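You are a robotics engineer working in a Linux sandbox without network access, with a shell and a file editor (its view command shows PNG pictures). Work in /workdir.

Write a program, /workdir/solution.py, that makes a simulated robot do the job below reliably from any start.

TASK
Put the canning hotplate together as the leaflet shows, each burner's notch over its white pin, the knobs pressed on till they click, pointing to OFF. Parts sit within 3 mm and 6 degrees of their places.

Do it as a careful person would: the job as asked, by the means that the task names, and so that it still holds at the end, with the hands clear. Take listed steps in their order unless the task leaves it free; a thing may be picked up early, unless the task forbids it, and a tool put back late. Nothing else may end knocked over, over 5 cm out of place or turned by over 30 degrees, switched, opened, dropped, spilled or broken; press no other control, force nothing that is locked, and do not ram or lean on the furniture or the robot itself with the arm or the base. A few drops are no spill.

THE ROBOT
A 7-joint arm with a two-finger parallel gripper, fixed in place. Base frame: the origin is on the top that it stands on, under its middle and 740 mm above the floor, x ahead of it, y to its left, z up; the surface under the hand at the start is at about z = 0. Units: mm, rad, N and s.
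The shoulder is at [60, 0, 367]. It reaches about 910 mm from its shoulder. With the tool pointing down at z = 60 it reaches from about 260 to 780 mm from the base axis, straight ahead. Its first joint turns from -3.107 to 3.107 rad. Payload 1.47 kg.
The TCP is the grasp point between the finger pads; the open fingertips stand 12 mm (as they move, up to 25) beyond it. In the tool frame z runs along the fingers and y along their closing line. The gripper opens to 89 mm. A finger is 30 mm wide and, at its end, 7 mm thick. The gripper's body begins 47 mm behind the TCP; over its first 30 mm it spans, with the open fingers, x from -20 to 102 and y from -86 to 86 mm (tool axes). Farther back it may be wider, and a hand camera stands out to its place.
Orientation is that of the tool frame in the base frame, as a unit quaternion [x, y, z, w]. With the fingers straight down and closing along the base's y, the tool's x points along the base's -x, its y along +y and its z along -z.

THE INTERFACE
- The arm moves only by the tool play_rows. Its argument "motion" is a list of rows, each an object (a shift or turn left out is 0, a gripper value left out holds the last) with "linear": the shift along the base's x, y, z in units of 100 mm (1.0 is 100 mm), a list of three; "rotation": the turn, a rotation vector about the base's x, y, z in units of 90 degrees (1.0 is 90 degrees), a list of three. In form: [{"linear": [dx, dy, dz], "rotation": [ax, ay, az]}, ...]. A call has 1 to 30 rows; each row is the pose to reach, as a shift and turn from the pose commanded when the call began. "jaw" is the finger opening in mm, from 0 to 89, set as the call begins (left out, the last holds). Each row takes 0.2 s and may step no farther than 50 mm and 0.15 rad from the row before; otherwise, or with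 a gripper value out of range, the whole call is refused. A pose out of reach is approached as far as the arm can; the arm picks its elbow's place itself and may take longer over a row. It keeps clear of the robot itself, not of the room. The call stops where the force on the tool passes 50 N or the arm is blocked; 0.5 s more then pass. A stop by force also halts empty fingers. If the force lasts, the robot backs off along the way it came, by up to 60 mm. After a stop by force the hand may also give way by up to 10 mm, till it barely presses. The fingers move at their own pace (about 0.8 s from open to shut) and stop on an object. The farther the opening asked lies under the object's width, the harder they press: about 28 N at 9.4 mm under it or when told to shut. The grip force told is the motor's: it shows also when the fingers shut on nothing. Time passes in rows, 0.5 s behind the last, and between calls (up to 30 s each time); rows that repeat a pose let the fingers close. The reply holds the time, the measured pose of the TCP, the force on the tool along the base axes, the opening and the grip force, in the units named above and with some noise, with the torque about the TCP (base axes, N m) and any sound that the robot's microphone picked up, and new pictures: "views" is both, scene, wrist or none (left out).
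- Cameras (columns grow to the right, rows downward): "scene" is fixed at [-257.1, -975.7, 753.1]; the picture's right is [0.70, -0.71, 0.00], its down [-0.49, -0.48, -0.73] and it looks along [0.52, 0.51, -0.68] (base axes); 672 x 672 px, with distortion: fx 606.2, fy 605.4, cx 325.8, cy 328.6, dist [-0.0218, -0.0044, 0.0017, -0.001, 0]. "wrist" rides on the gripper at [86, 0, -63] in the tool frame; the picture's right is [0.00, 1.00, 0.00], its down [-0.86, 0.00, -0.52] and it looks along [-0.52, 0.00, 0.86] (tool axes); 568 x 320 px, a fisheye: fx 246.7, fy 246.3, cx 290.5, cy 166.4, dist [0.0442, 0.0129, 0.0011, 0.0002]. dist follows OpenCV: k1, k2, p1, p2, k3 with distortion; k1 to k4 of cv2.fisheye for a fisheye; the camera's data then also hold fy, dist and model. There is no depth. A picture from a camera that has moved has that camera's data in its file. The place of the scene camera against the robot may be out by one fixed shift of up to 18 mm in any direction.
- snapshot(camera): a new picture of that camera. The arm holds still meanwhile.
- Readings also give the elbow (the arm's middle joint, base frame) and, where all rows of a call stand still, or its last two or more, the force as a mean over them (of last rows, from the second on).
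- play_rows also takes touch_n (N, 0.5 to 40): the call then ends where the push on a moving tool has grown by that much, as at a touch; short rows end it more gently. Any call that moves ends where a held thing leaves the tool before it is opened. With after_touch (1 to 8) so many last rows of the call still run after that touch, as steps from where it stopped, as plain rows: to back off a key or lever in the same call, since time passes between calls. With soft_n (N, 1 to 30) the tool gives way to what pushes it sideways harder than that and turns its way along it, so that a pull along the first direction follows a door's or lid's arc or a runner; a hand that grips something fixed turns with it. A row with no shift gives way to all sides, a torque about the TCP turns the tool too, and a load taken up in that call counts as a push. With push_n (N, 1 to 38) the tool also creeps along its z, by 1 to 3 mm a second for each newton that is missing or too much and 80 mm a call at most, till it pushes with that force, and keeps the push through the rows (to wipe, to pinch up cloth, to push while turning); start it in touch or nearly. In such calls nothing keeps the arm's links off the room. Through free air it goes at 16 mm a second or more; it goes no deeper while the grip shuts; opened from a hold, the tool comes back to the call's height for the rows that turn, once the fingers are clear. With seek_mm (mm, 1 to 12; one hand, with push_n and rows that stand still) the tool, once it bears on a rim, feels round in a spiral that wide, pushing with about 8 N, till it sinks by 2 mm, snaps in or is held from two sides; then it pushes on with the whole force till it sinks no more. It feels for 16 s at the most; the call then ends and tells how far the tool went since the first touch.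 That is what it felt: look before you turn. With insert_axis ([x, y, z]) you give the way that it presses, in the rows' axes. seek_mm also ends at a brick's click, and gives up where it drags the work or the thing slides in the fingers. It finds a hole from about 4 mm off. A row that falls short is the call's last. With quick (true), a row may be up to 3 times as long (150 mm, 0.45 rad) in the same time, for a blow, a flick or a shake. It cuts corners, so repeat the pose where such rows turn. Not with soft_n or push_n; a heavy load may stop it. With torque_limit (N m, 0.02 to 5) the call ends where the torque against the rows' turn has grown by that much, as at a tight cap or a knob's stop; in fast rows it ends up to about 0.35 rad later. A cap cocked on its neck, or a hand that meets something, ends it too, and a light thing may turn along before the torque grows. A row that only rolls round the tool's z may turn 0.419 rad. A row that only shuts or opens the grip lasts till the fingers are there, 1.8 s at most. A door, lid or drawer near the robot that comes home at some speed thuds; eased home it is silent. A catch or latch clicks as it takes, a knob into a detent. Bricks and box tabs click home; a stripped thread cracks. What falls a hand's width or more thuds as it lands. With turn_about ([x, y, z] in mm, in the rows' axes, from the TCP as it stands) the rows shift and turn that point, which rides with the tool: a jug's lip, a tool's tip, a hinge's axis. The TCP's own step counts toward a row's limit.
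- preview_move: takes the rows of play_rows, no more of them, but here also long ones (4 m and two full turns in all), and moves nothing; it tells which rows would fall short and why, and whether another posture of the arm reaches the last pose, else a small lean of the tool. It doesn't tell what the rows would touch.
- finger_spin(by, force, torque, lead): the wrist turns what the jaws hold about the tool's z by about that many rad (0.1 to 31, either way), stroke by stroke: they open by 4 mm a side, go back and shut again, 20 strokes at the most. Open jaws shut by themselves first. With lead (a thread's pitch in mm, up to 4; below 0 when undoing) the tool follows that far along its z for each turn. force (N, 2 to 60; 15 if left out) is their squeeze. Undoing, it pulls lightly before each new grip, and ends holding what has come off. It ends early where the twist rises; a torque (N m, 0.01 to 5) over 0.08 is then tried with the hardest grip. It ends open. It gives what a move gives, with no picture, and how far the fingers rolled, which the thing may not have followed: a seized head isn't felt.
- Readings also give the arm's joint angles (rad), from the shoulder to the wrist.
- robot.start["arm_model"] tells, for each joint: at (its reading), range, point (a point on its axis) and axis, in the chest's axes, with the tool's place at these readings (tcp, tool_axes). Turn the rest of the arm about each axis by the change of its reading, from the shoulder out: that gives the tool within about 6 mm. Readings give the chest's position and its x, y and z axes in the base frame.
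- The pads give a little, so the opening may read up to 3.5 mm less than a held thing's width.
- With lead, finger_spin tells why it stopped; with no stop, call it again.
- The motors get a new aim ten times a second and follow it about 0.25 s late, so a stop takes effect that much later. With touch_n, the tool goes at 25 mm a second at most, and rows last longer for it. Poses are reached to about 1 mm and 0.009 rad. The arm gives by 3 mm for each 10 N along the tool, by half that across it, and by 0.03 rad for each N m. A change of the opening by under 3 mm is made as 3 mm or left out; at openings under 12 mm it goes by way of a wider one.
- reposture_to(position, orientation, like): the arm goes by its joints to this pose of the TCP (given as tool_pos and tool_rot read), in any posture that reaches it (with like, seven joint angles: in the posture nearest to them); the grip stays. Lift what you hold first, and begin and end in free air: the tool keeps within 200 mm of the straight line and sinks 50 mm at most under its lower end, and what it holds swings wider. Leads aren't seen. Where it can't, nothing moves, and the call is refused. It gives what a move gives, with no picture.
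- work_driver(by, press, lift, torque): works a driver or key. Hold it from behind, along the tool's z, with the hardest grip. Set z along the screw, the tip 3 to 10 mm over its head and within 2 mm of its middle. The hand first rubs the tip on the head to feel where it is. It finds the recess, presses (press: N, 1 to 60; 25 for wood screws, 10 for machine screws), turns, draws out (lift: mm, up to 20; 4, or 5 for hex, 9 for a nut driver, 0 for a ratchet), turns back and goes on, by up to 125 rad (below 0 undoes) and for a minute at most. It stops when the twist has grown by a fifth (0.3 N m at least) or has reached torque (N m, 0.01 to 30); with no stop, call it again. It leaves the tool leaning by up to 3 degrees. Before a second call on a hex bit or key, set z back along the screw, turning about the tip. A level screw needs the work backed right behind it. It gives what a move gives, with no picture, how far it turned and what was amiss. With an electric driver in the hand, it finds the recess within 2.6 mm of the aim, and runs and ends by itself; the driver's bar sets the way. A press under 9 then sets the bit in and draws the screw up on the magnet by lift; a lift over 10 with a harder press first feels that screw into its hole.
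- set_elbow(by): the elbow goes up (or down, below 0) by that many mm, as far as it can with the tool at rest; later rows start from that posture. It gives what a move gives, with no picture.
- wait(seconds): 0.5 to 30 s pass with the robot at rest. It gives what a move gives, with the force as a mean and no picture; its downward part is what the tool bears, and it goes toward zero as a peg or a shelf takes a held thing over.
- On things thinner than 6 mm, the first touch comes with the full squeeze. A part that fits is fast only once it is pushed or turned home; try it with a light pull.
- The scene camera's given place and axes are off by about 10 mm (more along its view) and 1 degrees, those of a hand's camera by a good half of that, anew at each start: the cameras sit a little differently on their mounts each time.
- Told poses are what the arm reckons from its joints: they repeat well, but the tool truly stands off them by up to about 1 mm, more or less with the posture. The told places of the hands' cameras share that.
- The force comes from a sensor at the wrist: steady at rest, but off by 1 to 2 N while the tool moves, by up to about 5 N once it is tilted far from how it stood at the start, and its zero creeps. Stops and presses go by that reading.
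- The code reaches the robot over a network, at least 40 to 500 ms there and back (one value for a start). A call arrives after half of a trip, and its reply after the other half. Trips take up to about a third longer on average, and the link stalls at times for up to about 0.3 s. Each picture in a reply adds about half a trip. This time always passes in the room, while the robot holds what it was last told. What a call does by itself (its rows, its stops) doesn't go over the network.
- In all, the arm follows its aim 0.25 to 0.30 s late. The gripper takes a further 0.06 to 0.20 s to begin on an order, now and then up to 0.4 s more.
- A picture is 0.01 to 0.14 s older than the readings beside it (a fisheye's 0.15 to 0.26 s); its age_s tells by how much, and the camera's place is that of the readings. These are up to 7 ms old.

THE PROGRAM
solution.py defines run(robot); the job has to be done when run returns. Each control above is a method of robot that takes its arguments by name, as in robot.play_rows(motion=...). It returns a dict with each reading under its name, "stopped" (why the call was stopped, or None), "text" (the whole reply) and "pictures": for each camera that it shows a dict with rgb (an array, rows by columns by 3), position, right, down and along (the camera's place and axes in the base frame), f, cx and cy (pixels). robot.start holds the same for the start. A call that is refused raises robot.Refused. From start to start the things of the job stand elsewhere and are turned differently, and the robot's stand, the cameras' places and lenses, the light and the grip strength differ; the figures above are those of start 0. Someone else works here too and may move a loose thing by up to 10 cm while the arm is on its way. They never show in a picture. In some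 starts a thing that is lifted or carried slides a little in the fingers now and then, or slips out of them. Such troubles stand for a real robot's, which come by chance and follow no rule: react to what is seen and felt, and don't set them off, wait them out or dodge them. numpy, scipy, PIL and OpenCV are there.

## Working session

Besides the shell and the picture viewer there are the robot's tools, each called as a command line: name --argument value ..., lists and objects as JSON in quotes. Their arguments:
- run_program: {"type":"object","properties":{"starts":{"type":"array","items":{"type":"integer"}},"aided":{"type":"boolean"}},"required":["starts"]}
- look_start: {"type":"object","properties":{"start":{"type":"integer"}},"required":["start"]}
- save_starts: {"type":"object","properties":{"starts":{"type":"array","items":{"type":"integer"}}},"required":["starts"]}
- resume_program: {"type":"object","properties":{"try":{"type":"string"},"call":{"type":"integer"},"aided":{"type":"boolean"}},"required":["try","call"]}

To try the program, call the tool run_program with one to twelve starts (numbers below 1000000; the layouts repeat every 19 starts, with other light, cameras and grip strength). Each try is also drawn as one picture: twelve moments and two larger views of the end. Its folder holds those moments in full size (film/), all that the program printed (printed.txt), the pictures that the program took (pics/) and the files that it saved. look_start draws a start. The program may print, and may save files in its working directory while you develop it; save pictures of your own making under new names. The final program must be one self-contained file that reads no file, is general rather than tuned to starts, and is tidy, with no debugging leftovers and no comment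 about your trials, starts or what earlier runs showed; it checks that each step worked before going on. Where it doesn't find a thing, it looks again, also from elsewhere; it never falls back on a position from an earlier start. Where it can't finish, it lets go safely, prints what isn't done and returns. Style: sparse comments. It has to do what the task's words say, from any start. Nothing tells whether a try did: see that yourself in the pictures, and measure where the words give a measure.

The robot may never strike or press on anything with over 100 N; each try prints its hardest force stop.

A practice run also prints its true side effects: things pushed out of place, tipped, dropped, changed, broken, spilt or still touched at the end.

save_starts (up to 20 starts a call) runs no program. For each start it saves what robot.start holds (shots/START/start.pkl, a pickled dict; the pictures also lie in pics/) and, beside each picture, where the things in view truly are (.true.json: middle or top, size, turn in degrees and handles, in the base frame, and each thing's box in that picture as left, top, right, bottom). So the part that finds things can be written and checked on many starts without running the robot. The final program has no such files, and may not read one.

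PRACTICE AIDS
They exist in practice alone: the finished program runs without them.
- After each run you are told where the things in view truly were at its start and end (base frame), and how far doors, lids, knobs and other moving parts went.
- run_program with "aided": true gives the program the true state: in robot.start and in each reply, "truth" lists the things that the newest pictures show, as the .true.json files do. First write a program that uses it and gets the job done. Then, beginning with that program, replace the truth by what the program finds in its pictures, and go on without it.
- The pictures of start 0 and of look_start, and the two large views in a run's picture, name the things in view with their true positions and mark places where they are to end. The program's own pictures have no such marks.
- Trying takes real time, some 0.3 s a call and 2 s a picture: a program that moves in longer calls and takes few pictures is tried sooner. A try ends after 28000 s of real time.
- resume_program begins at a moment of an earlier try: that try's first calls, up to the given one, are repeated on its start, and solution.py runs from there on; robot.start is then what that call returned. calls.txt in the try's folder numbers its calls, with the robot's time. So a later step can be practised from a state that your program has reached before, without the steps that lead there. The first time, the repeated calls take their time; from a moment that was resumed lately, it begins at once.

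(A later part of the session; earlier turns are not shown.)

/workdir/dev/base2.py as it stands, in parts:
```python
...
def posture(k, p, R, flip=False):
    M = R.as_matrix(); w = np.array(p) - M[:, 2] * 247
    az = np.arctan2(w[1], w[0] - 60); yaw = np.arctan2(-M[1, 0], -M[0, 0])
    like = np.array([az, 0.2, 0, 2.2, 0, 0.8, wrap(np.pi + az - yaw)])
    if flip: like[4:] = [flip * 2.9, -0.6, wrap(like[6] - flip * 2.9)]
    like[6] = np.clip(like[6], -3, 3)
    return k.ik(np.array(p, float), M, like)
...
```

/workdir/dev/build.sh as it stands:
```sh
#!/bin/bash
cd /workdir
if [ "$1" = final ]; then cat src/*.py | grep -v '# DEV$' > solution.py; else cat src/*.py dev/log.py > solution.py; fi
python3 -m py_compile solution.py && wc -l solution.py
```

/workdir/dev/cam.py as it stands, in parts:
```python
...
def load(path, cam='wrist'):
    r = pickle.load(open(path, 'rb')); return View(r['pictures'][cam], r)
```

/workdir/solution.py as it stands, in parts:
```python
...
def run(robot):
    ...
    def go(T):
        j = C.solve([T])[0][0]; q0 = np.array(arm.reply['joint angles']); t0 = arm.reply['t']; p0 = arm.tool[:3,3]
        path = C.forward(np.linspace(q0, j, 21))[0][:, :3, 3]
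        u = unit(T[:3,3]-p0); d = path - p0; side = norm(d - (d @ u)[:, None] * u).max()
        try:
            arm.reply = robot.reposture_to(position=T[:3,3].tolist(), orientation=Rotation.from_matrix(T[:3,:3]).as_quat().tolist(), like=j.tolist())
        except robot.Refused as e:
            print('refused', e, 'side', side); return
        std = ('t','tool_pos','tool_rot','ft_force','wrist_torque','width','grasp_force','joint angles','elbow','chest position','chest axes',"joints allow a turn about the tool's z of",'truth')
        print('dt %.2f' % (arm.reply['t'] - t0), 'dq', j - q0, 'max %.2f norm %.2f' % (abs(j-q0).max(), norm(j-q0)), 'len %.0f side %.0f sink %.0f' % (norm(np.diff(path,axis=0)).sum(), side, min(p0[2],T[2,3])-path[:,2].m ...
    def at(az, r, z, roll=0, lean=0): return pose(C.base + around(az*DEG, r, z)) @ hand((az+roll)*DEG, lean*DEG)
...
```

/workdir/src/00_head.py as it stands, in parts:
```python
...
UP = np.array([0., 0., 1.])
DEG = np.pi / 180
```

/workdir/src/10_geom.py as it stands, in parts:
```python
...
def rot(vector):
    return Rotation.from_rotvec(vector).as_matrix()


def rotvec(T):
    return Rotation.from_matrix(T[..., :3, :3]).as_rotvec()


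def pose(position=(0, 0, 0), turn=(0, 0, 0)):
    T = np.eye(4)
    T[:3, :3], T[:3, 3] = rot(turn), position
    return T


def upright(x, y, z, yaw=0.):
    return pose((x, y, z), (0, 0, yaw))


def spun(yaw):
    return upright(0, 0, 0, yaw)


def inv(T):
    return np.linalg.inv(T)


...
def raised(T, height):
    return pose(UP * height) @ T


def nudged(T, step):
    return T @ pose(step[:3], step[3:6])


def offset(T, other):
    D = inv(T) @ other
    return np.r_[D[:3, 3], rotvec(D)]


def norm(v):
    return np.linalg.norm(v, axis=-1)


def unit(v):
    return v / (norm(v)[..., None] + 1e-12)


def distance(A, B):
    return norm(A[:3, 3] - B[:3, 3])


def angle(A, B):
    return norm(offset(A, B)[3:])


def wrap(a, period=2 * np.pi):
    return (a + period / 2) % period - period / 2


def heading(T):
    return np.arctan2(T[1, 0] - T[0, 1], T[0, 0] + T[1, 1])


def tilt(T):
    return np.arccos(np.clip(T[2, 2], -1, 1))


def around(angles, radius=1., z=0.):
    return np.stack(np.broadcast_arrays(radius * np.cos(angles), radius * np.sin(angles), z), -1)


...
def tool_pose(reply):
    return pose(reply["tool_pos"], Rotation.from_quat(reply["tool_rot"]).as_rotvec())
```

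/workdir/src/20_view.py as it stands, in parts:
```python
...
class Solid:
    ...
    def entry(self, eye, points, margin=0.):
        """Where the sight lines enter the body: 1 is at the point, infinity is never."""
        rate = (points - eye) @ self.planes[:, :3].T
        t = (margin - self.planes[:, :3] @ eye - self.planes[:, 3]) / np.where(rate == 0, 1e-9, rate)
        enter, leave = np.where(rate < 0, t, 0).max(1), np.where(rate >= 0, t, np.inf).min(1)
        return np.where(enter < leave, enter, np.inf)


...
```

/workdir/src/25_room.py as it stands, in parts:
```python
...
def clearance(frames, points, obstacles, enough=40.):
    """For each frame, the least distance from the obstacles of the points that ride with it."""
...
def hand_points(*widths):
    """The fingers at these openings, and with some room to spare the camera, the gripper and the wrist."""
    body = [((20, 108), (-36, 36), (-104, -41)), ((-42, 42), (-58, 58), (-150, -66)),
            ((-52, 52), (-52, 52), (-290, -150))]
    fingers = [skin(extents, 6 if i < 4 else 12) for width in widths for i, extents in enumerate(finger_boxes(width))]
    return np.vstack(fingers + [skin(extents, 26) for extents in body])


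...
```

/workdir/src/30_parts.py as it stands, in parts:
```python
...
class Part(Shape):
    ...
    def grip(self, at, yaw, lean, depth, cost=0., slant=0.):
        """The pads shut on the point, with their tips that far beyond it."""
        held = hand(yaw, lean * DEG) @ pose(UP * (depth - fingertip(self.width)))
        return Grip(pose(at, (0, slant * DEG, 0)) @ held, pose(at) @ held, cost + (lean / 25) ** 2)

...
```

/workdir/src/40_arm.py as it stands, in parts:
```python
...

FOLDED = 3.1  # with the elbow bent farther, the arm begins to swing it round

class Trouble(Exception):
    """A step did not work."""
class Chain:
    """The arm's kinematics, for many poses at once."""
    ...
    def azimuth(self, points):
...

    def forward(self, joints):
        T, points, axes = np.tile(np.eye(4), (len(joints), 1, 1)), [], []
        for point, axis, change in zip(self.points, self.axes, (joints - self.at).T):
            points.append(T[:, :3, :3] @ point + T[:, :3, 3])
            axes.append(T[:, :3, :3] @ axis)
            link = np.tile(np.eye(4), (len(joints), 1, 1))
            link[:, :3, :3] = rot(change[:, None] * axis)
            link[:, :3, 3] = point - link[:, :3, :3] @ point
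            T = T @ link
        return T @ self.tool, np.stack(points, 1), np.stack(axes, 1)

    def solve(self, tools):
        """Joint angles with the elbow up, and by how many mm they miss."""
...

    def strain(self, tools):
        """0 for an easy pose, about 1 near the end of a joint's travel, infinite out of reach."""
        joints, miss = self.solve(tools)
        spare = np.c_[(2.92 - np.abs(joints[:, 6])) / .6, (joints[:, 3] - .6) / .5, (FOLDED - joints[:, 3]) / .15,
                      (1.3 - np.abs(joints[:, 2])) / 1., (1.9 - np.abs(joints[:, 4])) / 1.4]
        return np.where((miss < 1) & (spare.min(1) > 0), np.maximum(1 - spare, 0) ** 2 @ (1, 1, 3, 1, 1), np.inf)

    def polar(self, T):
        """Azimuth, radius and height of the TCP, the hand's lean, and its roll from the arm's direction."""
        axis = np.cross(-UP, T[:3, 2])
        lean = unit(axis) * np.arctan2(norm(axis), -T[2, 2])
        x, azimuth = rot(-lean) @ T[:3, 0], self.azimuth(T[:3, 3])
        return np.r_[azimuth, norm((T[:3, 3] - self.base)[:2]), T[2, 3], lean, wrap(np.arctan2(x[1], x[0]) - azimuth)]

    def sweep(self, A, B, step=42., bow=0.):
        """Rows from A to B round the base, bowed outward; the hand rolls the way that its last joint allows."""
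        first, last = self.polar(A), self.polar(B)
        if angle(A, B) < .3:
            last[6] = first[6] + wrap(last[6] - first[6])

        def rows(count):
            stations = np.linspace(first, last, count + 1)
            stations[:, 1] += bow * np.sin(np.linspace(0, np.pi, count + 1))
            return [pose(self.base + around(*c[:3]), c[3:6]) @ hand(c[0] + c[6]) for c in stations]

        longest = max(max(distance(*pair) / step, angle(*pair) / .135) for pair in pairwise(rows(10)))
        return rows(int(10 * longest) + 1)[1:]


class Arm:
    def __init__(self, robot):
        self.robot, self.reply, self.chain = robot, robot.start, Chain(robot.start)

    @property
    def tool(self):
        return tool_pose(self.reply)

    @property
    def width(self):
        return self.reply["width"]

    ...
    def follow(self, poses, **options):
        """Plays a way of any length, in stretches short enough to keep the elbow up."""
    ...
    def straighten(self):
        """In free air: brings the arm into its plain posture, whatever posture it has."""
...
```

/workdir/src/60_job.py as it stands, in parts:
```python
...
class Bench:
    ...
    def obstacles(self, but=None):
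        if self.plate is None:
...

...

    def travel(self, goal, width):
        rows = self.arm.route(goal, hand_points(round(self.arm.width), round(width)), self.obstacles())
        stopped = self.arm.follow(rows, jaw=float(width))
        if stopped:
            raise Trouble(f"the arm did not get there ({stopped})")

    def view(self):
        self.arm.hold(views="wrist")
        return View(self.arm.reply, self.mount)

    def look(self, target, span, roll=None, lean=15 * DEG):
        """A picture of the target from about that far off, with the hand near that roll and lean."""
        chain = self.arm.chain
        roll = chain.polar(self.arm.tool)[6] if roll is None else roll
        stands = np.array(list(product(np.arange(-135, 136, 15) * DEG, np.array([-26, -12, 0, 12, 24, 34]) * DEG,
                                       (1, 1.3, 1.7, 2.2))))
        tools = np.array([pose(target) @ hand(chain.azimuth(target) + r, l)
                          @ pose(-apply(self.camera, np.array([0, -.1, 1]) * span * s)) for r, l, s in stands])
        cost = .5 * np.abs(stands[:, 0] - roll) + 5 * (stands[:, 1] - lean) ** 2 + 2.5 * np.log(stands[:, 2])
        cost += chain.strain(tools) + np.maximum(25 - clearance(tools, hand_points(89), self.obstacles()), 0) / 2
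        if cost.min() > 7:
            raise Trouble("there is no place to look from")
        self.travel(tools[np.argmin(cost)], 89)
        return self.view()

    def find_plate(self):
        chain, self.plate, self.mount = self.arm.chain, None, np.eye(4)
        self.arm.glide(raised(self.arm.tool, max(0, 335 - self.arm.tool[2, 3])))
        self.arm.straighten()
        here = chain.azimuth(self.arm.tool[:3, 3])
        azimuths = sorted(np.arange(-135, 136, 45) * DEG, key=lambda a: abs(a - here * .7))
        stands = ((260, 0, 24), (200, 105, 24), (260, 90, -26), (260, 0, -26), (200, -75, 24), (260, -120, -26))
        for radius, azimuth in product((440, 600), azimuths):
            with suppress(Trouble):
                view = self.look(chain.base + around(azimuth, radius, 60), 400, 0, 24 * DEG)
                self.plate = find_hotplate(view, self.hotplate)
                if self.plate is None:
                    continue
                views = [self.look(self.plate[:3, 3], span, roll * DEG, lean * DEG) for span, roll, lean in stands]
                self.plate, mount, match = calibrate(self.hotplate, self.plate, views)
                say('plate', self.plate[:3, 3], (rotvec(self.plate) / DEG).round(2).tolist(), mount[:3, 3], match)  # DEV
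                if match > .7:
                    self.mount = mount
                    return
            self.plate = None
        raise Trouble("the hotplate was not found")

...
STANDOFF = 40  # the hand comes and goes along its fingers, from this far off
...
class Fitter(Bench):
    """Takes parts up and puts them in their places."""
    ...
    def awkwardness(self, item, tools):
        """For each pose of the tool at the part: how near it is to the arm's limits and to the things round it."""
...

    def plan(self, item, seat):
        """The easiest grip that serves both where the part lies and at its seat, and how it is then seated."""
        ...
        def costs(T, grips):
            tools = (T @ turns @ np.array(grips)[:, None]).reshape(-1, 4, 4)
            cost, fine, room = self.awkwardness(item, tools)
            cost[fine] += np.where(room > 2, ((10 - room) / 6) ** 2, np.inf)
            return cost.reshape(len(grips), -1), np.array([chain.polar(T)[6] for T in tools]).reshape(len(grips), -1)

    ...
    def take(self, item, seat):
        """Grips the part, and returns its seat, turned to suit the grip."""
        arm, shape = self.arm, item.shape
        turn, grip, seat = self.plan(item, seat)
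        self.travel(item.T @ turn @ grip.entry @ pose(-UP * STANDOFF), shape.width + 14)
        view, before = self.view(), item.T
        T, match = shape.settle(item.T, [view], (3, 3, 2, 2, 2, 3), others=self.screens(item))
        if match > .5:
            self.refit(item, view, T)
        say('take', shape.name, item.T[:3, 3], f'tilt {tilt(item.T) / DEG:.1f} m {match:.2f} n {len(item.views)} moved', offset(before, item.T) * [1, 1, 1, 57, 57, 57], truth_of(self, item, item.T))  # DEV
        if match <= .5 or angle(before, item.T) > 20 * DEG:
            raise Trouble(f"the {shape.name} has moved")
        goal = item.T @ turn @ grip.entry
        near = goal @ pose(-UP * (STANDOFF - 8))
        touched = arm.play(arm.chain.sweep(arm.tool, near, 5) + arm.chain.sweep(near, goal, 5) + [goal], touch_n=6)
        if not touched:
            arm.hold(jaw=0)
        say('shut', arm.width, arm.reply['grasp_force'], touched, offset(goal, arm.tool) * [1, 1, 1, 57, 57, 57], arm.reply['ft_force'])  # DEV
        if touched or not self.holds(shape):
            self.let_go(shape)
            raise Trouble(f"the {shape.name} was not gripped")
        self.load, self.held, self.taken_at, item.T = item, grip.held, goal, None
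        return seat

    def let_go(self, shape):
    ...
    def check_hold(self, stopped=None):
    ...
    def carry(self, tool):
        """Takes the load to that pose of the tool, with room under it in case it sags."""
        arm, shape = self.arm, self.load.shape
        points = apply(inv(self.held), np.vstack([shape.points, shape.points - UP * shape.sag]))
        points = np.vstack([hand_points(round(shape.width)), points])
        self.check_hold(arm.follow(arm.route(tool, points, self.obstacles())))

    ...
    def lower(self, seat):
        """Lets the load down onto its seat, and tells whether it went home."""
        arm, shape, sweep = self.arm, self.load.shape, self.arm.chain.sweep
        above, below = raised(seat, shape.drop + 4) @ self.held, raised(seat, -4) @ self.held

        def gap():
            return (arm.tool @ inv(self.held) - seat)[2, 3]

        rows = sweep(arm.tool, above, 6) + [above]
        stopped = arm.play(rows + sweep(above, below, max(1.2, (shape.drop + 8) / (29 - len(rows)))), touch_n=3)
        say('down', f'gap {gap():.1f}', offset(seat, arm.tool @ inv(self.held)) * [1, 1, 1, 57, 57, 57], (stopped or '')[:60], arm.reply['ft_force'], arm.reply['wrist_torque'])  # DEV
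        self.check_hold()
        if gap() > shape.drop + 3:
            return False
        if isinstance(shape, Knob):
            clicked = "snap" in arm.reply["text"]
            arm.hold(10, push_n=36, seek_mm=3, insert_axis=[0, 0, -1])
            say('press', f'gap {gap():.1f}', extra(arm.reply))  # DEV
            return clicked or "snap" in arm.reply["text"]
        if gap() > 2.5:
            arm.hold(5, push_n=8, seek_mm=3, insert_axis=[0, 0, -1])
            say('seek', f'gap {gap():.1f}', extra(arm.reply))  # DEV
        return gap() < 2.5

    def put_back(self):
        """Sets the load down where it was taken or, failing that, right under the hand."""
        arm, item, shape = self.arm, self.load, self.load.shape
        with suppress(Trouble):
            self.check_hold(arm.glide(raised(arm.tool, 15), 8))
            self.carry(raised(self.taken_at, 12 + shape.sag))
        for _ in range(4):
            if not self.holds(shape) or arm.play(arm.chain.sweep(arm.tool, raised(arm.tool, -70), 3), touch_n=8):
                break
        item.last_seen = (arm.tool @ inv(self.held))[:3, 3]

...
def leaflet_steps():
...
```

```bash
cd /workdir; cp -r src dev/src_v1; python3 - <<'E'
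s=open('src/40_arm.py').read()
i=s.index('    def strain(self, tools):')
s=s[:i]+'''    def strain(self, tools):
        """0 for an easy pose, about 1 near the end of a joint's travel, infinite out of reach."""
        joints, miss = self.solve(tools)
        spare = np.c_[(2.92 - np.abs(joints[:, 6])) / .6, (joints[:, 3] - .6) / .5, (FOLDED - joints[:, 3]) / .15,
                      (1.3 - np.abs(joints[:, 2])) / 1., (1.9 - np.abs(joints[:, 4])) / 1.4, (joints[:, 5] - .08) / .3]
        return np.where((miss < 1) & (spare.min(1) > 0), np.maximum(1 - spare, 0) ** 2 @ (1, 1, 3, 1, 1, 1), np.inf)

    def roll(self, T):
        """The hand's turn about the vertical, from the direction of the arm."""
        return wrap(heading(T @ pose(turn=(np.pi, 0, 0))) - self.azimuth(T[:3, 3]))

    def bowed(self, ends, bow):
        """Poses between two postures, as many as a swing round the base needs, and that much farther out."""
        count = max(int(abs(ends[1, 0] - ends[0, 0]) / (60 * DEG)), bool(bow))
        shares = np.linspace(0, 1, count + 2)[1:-1]
        tools = self.forward(ends[0] + shares[:, None] * (ends[1] - ends[0]))[0] if count else []
        return [pose(self.outward(T) * bow * np.sin(np.pi * share)) @ T for T, share in zip(tools, shares)]

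    def path(self, postures):
        """The tool's poses as the joints go straight from each posture to the next."""
        steps = [np.linspace(a, b, int(norm((b - a) * (45, 40, 25, 30, 20, 20, 10))) + 2) for a, b in pairwise(postures)]
        return self.forward(np.vstack(steps))[0]


def line(A, B, step):
    """Poses along the straight line from A to B, at most step mm apart."""
    count = int(max(distance(A, B) / step, angle(A, B) / .1)) + 1
    return [nudged(A, offset(A, B) * share) for share in np.arange(1, count + 1) / count]


class Arm:
    """Short moves are rows. Long ones go by the joints, since rows let the elbow wander off."""

    def __init__(self, robot):
        self.robot, self.reply, self.chain = robot, robot.start, Chain(robot.start)

    @property
    def tool(self):
        return tool_pose(self.reply)

    @property
    def width(self):
        return self.reply["width"]

    def call(self, control, **arguments):
        """Returns why the call stopped early, if it did."""
        try:
            self.reply = control(**arguments)
        except self.robot.Refused as refusal:
            return f"refused: {refusal}"
        return self.reply["stopped"]

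    def hold(self, rows=1, **options):
        return self.call(self.robot.play_rows, motion=[{}] * rows, **options)

    def play(self, poses, **options):
        for first in range(0, len(poses), 30):
            here = self.tool
            rows = [{"linear": ((T - here)[:3, 3] / 100).tolist(),
                     "rotation": (rotvec(T @ inv(here)) / (np.pi / 2)).tolist()} for T in poses[first:first + 30]]
            if stopped := self.call(self.robot.play_rows, motion=rows, **options):
                return stopped
        return self.short_of(poses[-1])

    def short_of(self, goal):
        return "out of reach" if distance(self.tool, goal) > 6 or angle(self.tool, goal) > .06 else None

    def glide(self, goal, step, **options):
        return self.play(line(self.tool, goal, step) + [goal], **options)

    def swing(self, goal, posture):
        t0, q0 = self.reply['t'], np.array(self.reply['joint angles'])  # DEV
        stopped = self.call(self.robot.reposture_to, position=goal[:3, 3].tolist(), like=posture.tolist(),
                            orientation=Rotation.from_matrix(goal[:3, :3]).as_quat().tolist())
        if stopped or abs(posture - self.reply['joint angles']).max() > .2 or self.reply['t'] - t0 - np.abs(posture - q0).max() / .9 > 4: say('SWING', stopped, self.reply['t'] - t0, q0, posture, self.reply['joint angles'])  # DEV
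        if stopped and stopped.startswith("refused"):
            return self.play(self.chain.path([np.array(self.reply["joint angles"]), posture])[1:])
        return stopped or self.short_of(goal)

    def route(self, goal, points, obstacles, margin=16.):
        """Poses and postures up, across and down to the goal: the shortest way that keeps the points clear."""
        chain, here, now = self.chain, self.tool, np.array(self.reply["joint angles"])
        ends, room = np.array([here, goal]), clearance([here, goal], points, obstacles)
        folded = chain.solve(ends)[0][:, 3] > 2.85
        ways = product((0, 25, 50, 80, 120, 170, 230), (0, -60, 60, -130, 130), (0, 35, 80) if folded.any() else (0,))
        ways = sorted(ways, key=lambda way: 2 * way[0] + .7 * abs(way[1]) + way[2])
        best, least = None, margin / 2
        for way in [None] * int(norm((goal - here)[:2, 3]) < 180) + ways:
            stations = [goal]
            if way:
                rise, bow, out = way
                first, last = [pose(chain.outward(T) * out * near + UP * (ends[:, 2, 3].max() + rise - T[2, 3])) @ T
                               for T, near in zip(ends, folded)]
                stations = [first] * int(distance(here, first) > 3) + chain.bowed(chain.solve([first, last])[0], bow)
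                stations += [last] * int(distance(last, goal) > 3) + [goal]
            postures, miss = chain.solve(stations)
            if miss.max() > 1.5 or postures[:, 3].max() > FOLDED + .02:
                continue
            probes = chain.path([now, *postures])
            needed = np.minimum((room - 3 + .15 * norm(probes[:, None, :3, 3] - ends[:, :3, 3])).min(1), margin)
            lack = (needed - clearance(probes, points, obstacles, margin)).max()
            if lack < least:
                best, least = list(zip(stations, postures)), lack
                if lack <= 0:
                    break
        return best

    def go(self, goal, points, obstacles):
        for _ in range(3):
            route = self.route(goal, points, obstacles)
            if route:
                return next(filter(None, (self.swing(*station) for station in route)), None)
            say('NO ROUTE')  # DEV
            if stopped := self.glide(raised(self.tool, 50), 25):
                return stopped
        return "there is no free way"
'''
s=s.replace('''    def forward(self, joints):''','''    def outward(self, T):
        return around(self.azimuth(T[:3, 3]))

    def forward(self, joints):''')
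s=s.replace("FOLDED = 3.1  # with the elbow bent farther, the arm begins to swing it round","FOLDED = 3.1  # the elbow's joint is not bent farther than this")
open('src/40_arm.py','w').write(s)

s=open('src/60_job.py').read()
s=s.replace('''    def travel(self, goal, width):
        rows = self.arm.route(goal, hand_points(round(self.arm.width), round(width)), self.obstacles())
        stopped = self.arm.follow(rows, jaw=float(width))
        if stopped:
            raise Trouble(f"the arm did not get there ({stopped})")

    def view(self):
        self.arm.hold(views="wrist")
''','''    def travel(self, goal):
        if stopped := self.arm.go(goal, hand_points(round(self.arm.width)), self.obstacles()):
            raise Trouble(f"the arm did not get there ({stopped})")

    def view(self, **options):
        self.arm.hold(views="wrist", **options)
''')
s=s.replace("chain.polar(self.arm.tool)[6]","chain.roll(self.arm.tool)").replace("chain.polar(T)[6]","chain.roll(T)")
s=s.replace('''        self.travel(tools[np.argmin(cost)], 89)
        return self.view()''','''        self.travel(tools[np.argmin(cost)])
        return self.view(jaw=89)''')
s=s.replace('''        self.arm.glide(raised(self.arm.tool, max(0, 335 - self.arm.tool[2, 3])))
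        self.arm.straighten()
''','''        self.arm.glide(raised(self.arm.tool, max(0, 335 - self.arm.tool[2, 3])), 40)
''')
s=s.replace('''        self.travel(item.T @ turn @ grip.entry @ pose(-UP * STANDOFF), shape.width + 14)
''','''        arm.hold(jaw=shape.width + 14)
        self.travel(item.T @ turn @ grip.entry @ pose(-UP * STANDOFF))
''')
s=s.replace("arm.play(arm.chain.sweep(arm.tool, near, 5) + arm.chain.sweep(near, goal, 5) + [goal], touch_n=6)","arm.play(line(arm.tool, near, 5) + line(near, goal, 5) + [goal], touch_n=6)")
s=s.replace("self.check_hold(arm.follow(arm.route(tool, points, self.obstacles())))","self.check_hold(arm.go(tool, points, self.obstacles()))")
s=s.replace("arm, shape, sweep = self.arm, self.load.shape, self.arm.chain.sweep","arm, shape = self.arm, self.load.shape")
s=s.replace("rows = sweep(arm.tool, above, 6) + [above]","rows = line(arm.tool, above, 6) + [above]").replace("rows + sweep(above, below,","rows + line(above, below,")
s=s.replace("arm.play(arm.chain.sweep(arm.tool, raised(arm.tool, -70), 3), touch_n=8)","arm.glide(raised(arm.tool, -70), 3, touch_n=8)")
open('src/60_job.py','w').write(s)
E
grep -n "sweep\|polar\b\|follow" src/*.py; cat dev/t10.py
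```

```text
src/20_view.py:197:    """At each point, how well the edges round it follow a circle of that radius."""
# offline planner test on all layouts, from the true poses
from lib import *
import lib, json, time
lib.say=lambda *a: print('     ',*a) if '-v' in sys.argv else OUT.append(a[2].split()[1]+'/'+str(a[-1]))
class R: pass
def setup(s):
    r=R(); r.start=pickle.load(open(f'/workdir/shots/{s}/start.pkl','rb'))
    steps=leaflet_steps(); F=Fitter(Arm(r),[sh for sh,_ in steps])
    tr=json.load(open(f'/workdir/shots/{s}/pics/000_scene.true.json'))['things']
    hp=[t for t in tr if t['name']=='canning hotplate'][0]
    F.plate=upright(*hp['centre'][:2],58,(hp['yaw']+90)*DEG)@pose((19.7,0,0))
    for it in F.items:
        c=[t for t in tr if it.shape.name in t['name']]; t=max(c,key=lambda t:t['centre'][1]); tr.remove(t)
        it.T=upright(*t['centre'][:2],t['centre'][2]-it.shape.height/2,(t['yaw']+(-90 if 'head' in t['name'] else 90))*DEG)
    return F,steps
if __name__=='__main__':
  for s in [int(a) for a in sys.argv[1:] if a.isdigit()] or range(19):
    F,steps=setup(s); OUT=[]; t0=time.time()
    for it,(sh,place) in zip(F.items,steps):
        try:
            turn,grip,seat=F.plan(it,F.plate@place)
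            T=raised(it.T@turn@grip.held,12); F.arm.reply=dict(tool_pos=T[:3,3],tool_rot=Rotation.from_matrix(T[:3,:3]).as_quat())
            pts=np.vstack([hand_points(round(sh.width)),apply(inv(grip.held),sh.points)])
            rows=F.arm.route(raised(seat,sh.drop+25)@grip.held,pts,F.obstacles(it))
            OUT.append(f'({len(rows)},{max((r@inv(grip.held))[2,3] for r in rows):.0f})')
        except Trouble as e: OUT.append('!!'+str(e))
        it.T=F.plate@place; it.place=place
    print(s,' '.join(OUT),round(time.time()-t0))
```

```bash
cd /workdir/dev; cat > t10.py <<'E'
# offline planner test on all layouts, from the true poses
from lib import *
import lib, json, time
def say(*a):
    if '-v' in sys.argv: print('     ',*a)
    elif a[0]=='plan': OUT.append(a[2].split()[1]+'/'+str(a[-1]))
    else: OUT.append('!'+str(a[0]))
lib.say=say
class R:
    class Refused(Exception): pass
    def set(s,q):
        T=s.C.forward(np.array([q]))[0][0]
        s.r={'tool_pos':T[:3,3],'tool_rot':Rotation.from_matrix(T[:3,:3]).as_quat(),'joint angles':np.array(q),'width':s.w,'stopped':None,'t':0}; return s.r
    def reposture_to(s,position,orientation,like):
        s.n+=1; p=s.C.path([np.array(s.r['joint angles']),np.array(like)])[:,:3,3]; u=unit(p[-1]-p[0]); d=p-p[0]
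        s.side=max(s.side,norm(d-(d@u)[:,None]*u).max()); s.sink=max(s.sink,min(p[0,2],p[-1,2])-p[:,2].min()); s.top=max(s.top,p[:,2].max())
        return s.set(like)
    def play_rows(s,motion,jaw=None,**k):
        if jaw is not None: s.w=jaw
        T=tool_pose(s.r); row=motion[-1]
        if row and (np.any(row['linear']) or np.any(row['rotation'])):
            T[:3,3]+=np.array(row['linear'])*100; T[:3,:3]=rot(np.array(row['rotation'])*np.pi/2)@T[:3,:3]; q=np.array(s.r['joint angles'])
            for k in range(30):
                now,p,a=[v[0] for v in s.C.forward(q[None])]
                q=q+.3*np.linalg.pinv(np.c_[np.cross(a,now[:3,3]-p)/300,a].T)@np.r_[(T-now)[:3,3]/300,rotvec(T@inv(now))]
            return s.set(q)
        return s.set(s.r['joint angles'])
def setup(s):
    r=R(); r.start=r.r=pickle.load(open(f'/workdir/shots/{s}/start.pkl','rb')); r.C=Chain(r.start); r.w=89; r.n=r.side=r.sink=r.top=0
    steps=leaflet_steps(); F=Fitter(Arm(r),[sh for sh,_ in steps]); F.view=lambda **k: F.arm.hold(**k)
    tr=json.load(open(f'/workdir/shots/{s}/pics/000_scene.true.json'))['things']
    hp=[t for t in tr if t['name']=='canning hotplate'][0]
    F.arm.glide(raised(F.arm.tool, max(0, 335 - F.arm.tool[2, 3])), 40)
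    F.look(r.C.base+around(-45*DEG if s!=4 else 45*DEG,440,60),400,0,24*DEG); OUT.append(f'first({r.n},{r.side:.0f},{r.sink:.0f})')
    F.plate=upright(*hp['centre'][:2],58,(hp['yaw']+90)*DEG)@pose((19.7,0,0))
    for span,roll,lean in ((260, 0, 24), (200, 105, 24), (260, 90, -26), (260, 0, -26), (200, -75, 24), (260, -120, -26)):
        F.look(F.plate[:3,3],span,roll*DEG,lean*DEG)
    for it in F.items:
        c=[t for t in tr if it.shape.name in t['name']]; t=max(c,key=lambda t:t['centre'][1]); tr.remove(t)
        it.T=upright(*t['centre'][:2],t['centre'][2]-it.shape.height/2,(t['yaw']+(-90 if 'head' in t['name'] else 90))*DEG)
    return F,steps,r
if __name__=='__main__':
  for s in [int(a) for a in sys.argv[1:] if a.isdigit()] or range(19):
    OUT=[]; t0=time.time(); F,steps,r=setup(s); A=F.arm
    for it,(sh,place) in zip(F.items,steps):
        try:
            F.look(it.middle,125+1.3*sh.radius)
            turn,grip,seat=F.plan(it,F.plate@place); A.hold(jaw=sh.width+14)
            F.travel(it.T@turn@grip.entry@pose(-UP*STANDOFF)); A.glide(it.T@turn@grip.entry,5); A.hold(jaw=sh.width); j2=r.r['joint angles'][2]
            F.load,F.held,it.T=it,grip.held,None; A.glide(raised(A.tool,8+sh.sag),6); F.holds=lambda s:True; r.n=r.top=0
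            F.carry(raised(seat,sh.drop+HOVER+sh.sag)@grip.held); OUT.append(f'({r.n},{r.top:.0f})')
            A.glide(seat@grip.held,5); it.T=seat; F.let_go(sh)
            if max(abs(j2),abs(r.r['joint angles'][2]))>.6: OUT.append('J2 %.1f %.1f'%(j2,r.r['joint angles'][2]))
        except Trouble as e: OUT.append('!!'+str(e))
        it.T=F.plate@place; it.place=place; F.load=None
    print(s,' '.join(OUT),'side %.0f sink %.0f'%(r.side,r.sink),round(time.time()-t0),flush=True)
E
nproc; for s in $(seq 0 18); do echo $s; done | OMP_NUM_THREADS=1 xargs -P 4 -n 1 python3 t10.py 2>&1 | sort -n
```

```text
2
0 first(2,27,0) 2.3/13 (3,144) 0.2/0 (2,149) 1.2/0 (2,151) 2.4/12 (3,156) 3.5/24 (2,142) 0.5/0 (2,146) 0.7/10 (4,226) 0.7/20 (3,265) 5.7/24 (3,152) 1.7/0 (2,149) side 79 sink 4 24
1 first(1,1,0) 2.2/13 (3,144) 0.6/0 (2,155) 1.2/0 (2,151) 2.6/12 (3,150) 3.5/24 (2,142) 0.5/0 (2,147) 0.7/10 (4,234) 0.7/10 (2,214) 5.7/24 (3,152) 1.5/0 (2,149) side 62 sink 1 22
2 first(1,10,0) 2.2/13 (3,145) 0.7/0 (2,154) 1.2/0 (2,149) 3.5/12 (2,159) 0.7/12 (3,142) 0.5/0 (2,146) 0.7/10 (4,234) 0.6/10 (3,214) 5.7/24 (3,153) 1.5/0 (2,148) side 62 sink 7 22
3 first(2,50,0) 2.3/13 (3,145) 1.0/6 (2,152) 1.3/0 (2,149) 3.0/12 (2,148) 2.7/24 (2,142) 0.6/0 (2,146) 0.6/10 (4,234) 0.9/20 (3,219) 5.7/24 (3,153) 1.5/0 (2,149) side 76 sink 1 23
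4 first(1,5,0) 0.2/0 (2,147) 0.9/0 (3,142) 2.1/12 (3,141) 1.8/0 (2,151) 0.6/0 (2,146) 1.0/0 (2,147) 0.8/10 (4,273) 0.4/0 (4,251) 1.4/8 (3,154) 2.5/16 (3,171) side 62 sink 5 25
5 first(1,9,0) 2.2/13 (3,144) 1.0/6 (2,153) 1.2/0 (2,151) 2.4/12 (3,155) 3.5/24 (2,142) 0.5/0 (2,146) 0.7/10 (4,281) 0.7/10 (2,214) 5.7/24 (3,152) 1.3/0 (2,150) side 90 sink 0 23
6 first(2,27,0) 2.2/13 (3,145) 0.3/0 (2,152) 1.3/0 (2,149) 3.1/12 (2,164) 1.8/12 (2,141) 0.5/0 (2,145) 0.6/10 (4,232) 0.6/10 (2,212) 5.7/24 (3,153) 1.7/0 (2,149) side 63 sink 1 21
7 first(1,4,0) 2.2/13 (3,145) 0.3/0 (2,152) 1.7/0 (2,150) 2.4/12 (2,156) 0.9/12 (2,141) 0.5/0 (2,146) 0.7/10 (3,207) 1.1/20 (3,233) 5.7/24 (3,153) 1.4/0 (2,148) side 66 sink 4 21
8 first(1,12,0) 2.2/13 (3,145) 0.2/0 (2,149) 1.2/0 (2,153) 2.9/12 (2,151) 0.9/12 (2,141) 0.6/12 (2,148) 0.7/10 (4,225) 1.0/20 (3,238) 5.7/24 (3,153) 1.6/0 (2,148) side 72 sink 4 21
9 first(1,5,0) 2.2/13 (3,144) 0.2/0 (2,152) 1.2/0 (2,151) 3.6/12 (2,150) inf/24 !!there is no way to grip the large burner cap 0.5/0 (2,147) 0.7/10 (4,233) 0.7/20 (3,229) 5.7/24 (3,152) 1.6/0 (3,150) side 80 sink 4 29
10 first(2,55,0) 2.2/13 (3,144) 0.3/0 (2,154) 1.4/0 (2,149) 2.4/12 (3,157) 1.6/0 (2,140) 0.5/0 (2,147) 0.7/10 (4,232) 1.0/20 (3,269) 5.7/24 (3,152) 1.4/0 (2,149) side 69 sink 4 24
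11 first(1,10,0) 2.2/13 (3,144) 0.2/0 (2,151) 1.2/0 (2,151) 2.7/12 (3,270) 3.2/24 (2,142) 0.6/0 (2,146) 0.7/10 (4,282) 0.9/10 (3,314) 3.4/16 (3,169) 1.3/0 (2,150) side 85 sink 1 31
12 first(1,4,0) 1.2/6 (3,142) 0.2/0 (2,147) 1.4/0 (2,145) 2.2/12 (2,143) 0.8/12 (2,142) 0.6/0 (2,146) 0.7/10 (4,267) 0.4/0 (3,231) 1.8/16 (3,170) 1.6/0 (2,150) side 83 sink 2 22
13 first(2,32,1) 1.9/6 (3,142) 0.2/0 (2,148) 1.3/0 (2,151) 2.4/12 (3,151) 1.3/12 (2,142) 0.6/0 (2,147) 0.7/10 (4,230) 0.4/0 (3,236) 4.4/24 (3,171) 1.6/0 (2,151) side 93 sink 5 40
14 first(1,64,0) 2.2/13 (3,144) 0.2/0 (2,150) 2.1/0 (2,152) 2.4/12 (2,153) 1.4/12 (3,150) 1.5/0 (2,149) 0.7/10 (4,259) 0.8/20 (4,269) 5.7/24 (3,152) 1.6/0 (2,149) side 86 sink 4 26
15 first(1,9,0) 2.2/13 (3,144) 0.2/0 (2,148) 1.3/0 (2,152) 3.3/12 (2,152) 1.9/24 (2,141) 0.6/12 (2,147) 0.7/10 (4,232) 1.3/30 (3,228) 5.7/24 (3,152) 1.6/0 (2,148) side 93 sink 2 28
16 !NO ROUTE first(3,37,80) 2.2/13 (3,144) 0.2/0 (2,151) 1.5/0 (2,149) 3.4/12 (2,153) 0.7/12 (3,142) 0.5/0 (2,146) 0.6/10 (4,234) 0.7/20 (4,239) 5.7/24 (3,152) 1.3/0 (2,149) side 67 sink 80 25
17 first(1,4,0) 2.2/13 (3,144) 0.3/0 (2,153) 1.4/0 (2,150) 2.7/12 (2,150) 0.6/12 (4,224) 0.6/0 (2,145) 0.7/10 (4,283) 1.5/30 (4,218) 5.7/24 (3,152) 1.5/0 (2,149) side 77 sink 0 18
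18 first(2,36,0) 2.2/13 (3,146) 0.8/0 (2,154) 1.2/0 (2,148) 2.5/12 (3,144) 0.6/12 (3,143) 0.6/0 (2,146) 0.6/10 (4,226) 2.1/30 (3,218) 5.7/24 (3,153) 1.5/0 (2,148) side 83 sink 10 13
```

```bash
cd /workdir/dev; cat > x3.py <<'E'
import t10
from t10 import *
t10.OUT=[]
F,steps,r=setup(9)
for it,(sh,place) in zip(F.items[:4],steps): it.T=F.plate@place
it=F.items[4]; print(it.T[:3,3],[ (i.shape.name,i.T[:3,3]) for i in F.items[5:]])
for g in it.shape.grips:
    tools=np.array([it.T@spun(k*np.pi/12)@g.entry for k in range(24)])
    cost,fine,room=F.awkwardness(it,tools); j,m=r.C.solve(tools); jb,mb=r.C.solve(tools@pose(-UP*40))
    print(round(180-tilt(g.entry)/DEG),'fine',fine.sum(),'room',room.round(1),'cost',cost[fine].round(1))
    print('   j3',np.maximum(j[:,3],jb[:,3]).round(2)); print('   j5',np.minimum(j[:,5],jb[:,5]).round(2))
E
python3 x3.py
```

```text
[385. -96.   8.] [('small burner cap', array([ 387., -593.,    8.])), ('pan support', array([397.,  71.,   4.])), ('pan support', array([ 374., -722.,    4.])), ('knob', array([180., -80.,   8.])), ('knob', array([ 199., -574.,    8.]))]
24 fine 17 room [ -7.7  -7.7 -27.2 -27.2 -27.2 -27.2 -29.  -29.8 -30.  -29.2 -29.7 -28.2 -29.7 -22.9 -29.1 -22.3 -19. ] cost [0.3 0.7 0.7 0.3 0.1 0.  0.  0.  0.  0.  0.  0.  0.  0.  0.  0.  0.1]
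   j3 [2.64 2.69 2.71 2.88 2.9  3.02 2.9  2.87 2.71 2.68 2.64 2.57 2.49 2.42 2.36 2.32 2.29 2.28 2.29 2.32 2.37 2.43 2.49 2.57]
   j5 [ 0.29  0.31  0.31 -0.56 -0.72 -0.78 -0.72 -0.55  0.31  0.31  0.29  0.37  0.47  0.57  0.65  0.7   0.74  0.75  0.74  0.7   0.64  0.56  0.47  0.36]
12 fine 13 room [-18.5 -22.  -21.1 -29.9 -30.  -29.5 -29.7 -29.4 -24.7 -18.  -19.9 -22.8 -19.7] cost [0.6 0.2 0.1 0.  0.  0.  0.  0.  0.  0.  0.1 0.3 0.7]
   j3 [2.7  2.74 2.78 2.87 2.89 2.9  2.89 2.87 2.78 2.74 2.7  2.66 2.62 2.57 2.54 2.51 2.5  2.49 2.5  2.51 2.54 2.58 2.62 2.66]
   j5 [ 0.03 -0.08 -0.17 -0.25 -0.3  -0.32 -0.3  -0.25 -0.17 -0.07  0.03  0.14  0.23  0.3   0.36  0.4   0.42  0.43  0.42  0.4   0.36  0.3   0.23  0.13]
0 fine 0 room [] cost []
   j3 [2.71 2.71 2.71 2.71 2.71 2.71 2.71 2.71 2.71 2.71 2.71 2.71 2.71 2.71 2.71 2.71 2.71 2.71 2.71 2.71 2.71 2.71 2.71 2.71]
   j5 [0.08 0.08 0.08 0.08 0.08 0.08 0.08 0.08 0.08 0.08 0.08 0.08 0.08 0.08 0.08 0.08 0.08 0.08 0.08 0.08 0.08 0.08 0.08 0.08]
12 fine 10 room [-22.  -21.1 -17.7 -13.2 -10.1 -18.  -19.9 -22.8 -19.7 -18.5] cost [0.2 0.1 0.3 0.7 0.7 0.3 0.1 0.3 0.7 0.6]
   j3 [2.62 2.57 2.54 2.51 2.5  2.49 2.5  2.51 2.54 2.58 2.62 2.66 2.7  2.74 2.78 2.87 2.89 2.9  2.89 2.87 2.78 2.74 2.7  2.66]
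   j5 [ 0.23  0.3   0.36  0.4   0.42  0.43  0.42  0.4   0.36  0.3   0.23  0.13  0.03 -0.08 -0.17 -0.25 -0.3  -0.32 -0.3  -0.25 -0.17 -0.07  0.03  0.14]
24 fine 14 room [-23.7 -29.  -28.7 -30.  -29.7 -22.9 -29.1 -22.3 -19.   -7.7  -7.7  -2.   -6.2 -14.7] cost [0.2 0.4 0.6 0.9 0.9 0.6 0.4 0.2 0.2 0.6 1.2 1.2 0.6 0.2]
   j3 [2.49 2.42 2.36 2.32 2.29 2.28 2.29 2.32 2.37 2.43 2.49 2.57 2.64 2.69 2.71 2.88 2.9  3.02 2.9  2.87 2.71 2.68 2.64 2.57]
   j5 [ 0.47  0.57  0.65  0.7   0.74  0.75  0.74  0.7   0.64  0.56  0.47  0.36  0.29  0.31  0.31 -0.56 -0.72 -0.78 -0.72 -0.55  0.31  0.31  0.29  0.37]
```

```bash
cd /workdir; python3 - <<'E'
s=open('src/40_arm.py').read()
s=s.replace('''(1.9 - np.abs(joints[:, 4])) / 1.4, (joints[:, 5] - .08) / .3]''','''(1.9 - np.abs(joints[:, 4])) / 1.4,
                      np.abs(joints[:, 5]) / .4 + .2]''')
open('src/40_arm.py','w').write(s)
E
cd dev; for s in 9 0 11 5; do echo $s; done | OMP_NUM_THREADS=1 xargs -P 2 -n 1 python3 t10.py 2>&1 | sort -n; cd ..; dev/build.sh
```

```text
0 first(2,27,0) 2.0/13 (3,144) 0.2/0 (2,149) 1.1/0 (2,151) 2.2/12 (3,157) 1.2/12 (2,141) 0.5/0 (2,146) 0.7/10 (4,226) 0.7/20 (3,265) 5.7/24 (3,152) 1.7/0 (2,149) side 79 sink 5 11
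5 first(1,9,0) 1.9/13 (3,144) 1.0/6 (2,153) 1.1/0 (2,151) 2.3/12 (3,155) 1.2/0 (2,140) 0.5/0 (2,146) 0.7/10 (4,281) 0.5/10 (2,214) 5.7/24 (3,152) 1.3/0 (2,150) side 90 sink 1 12
9 first(1,5,0) 1.9/13 (3,144) 0.2/0 (2,152) 1.1/0 (2,151) 3.3/12 (2,150) 1.6/0 (2,140) 0.5/0 (2,147) 0.7/10 (4,233) 0.7/20 (3,229) 5.7/24 (3,152) 1.6/0 (3,150) side 80 sink 4 14
11 first(1,10,0) 1.9/13 (3,144) 0.2/0 (2,151) 1.1/0 (2,151) 1.9/0 (2,149) 1.2/12 (2,141) 0.6/0 (2,146) 0.7/10 (4,282) 0.8/10 (3,314) 3.1/8 (3,170) 1.3/0 (2,150) side 85 sink 1 17
1310 solution.py
```

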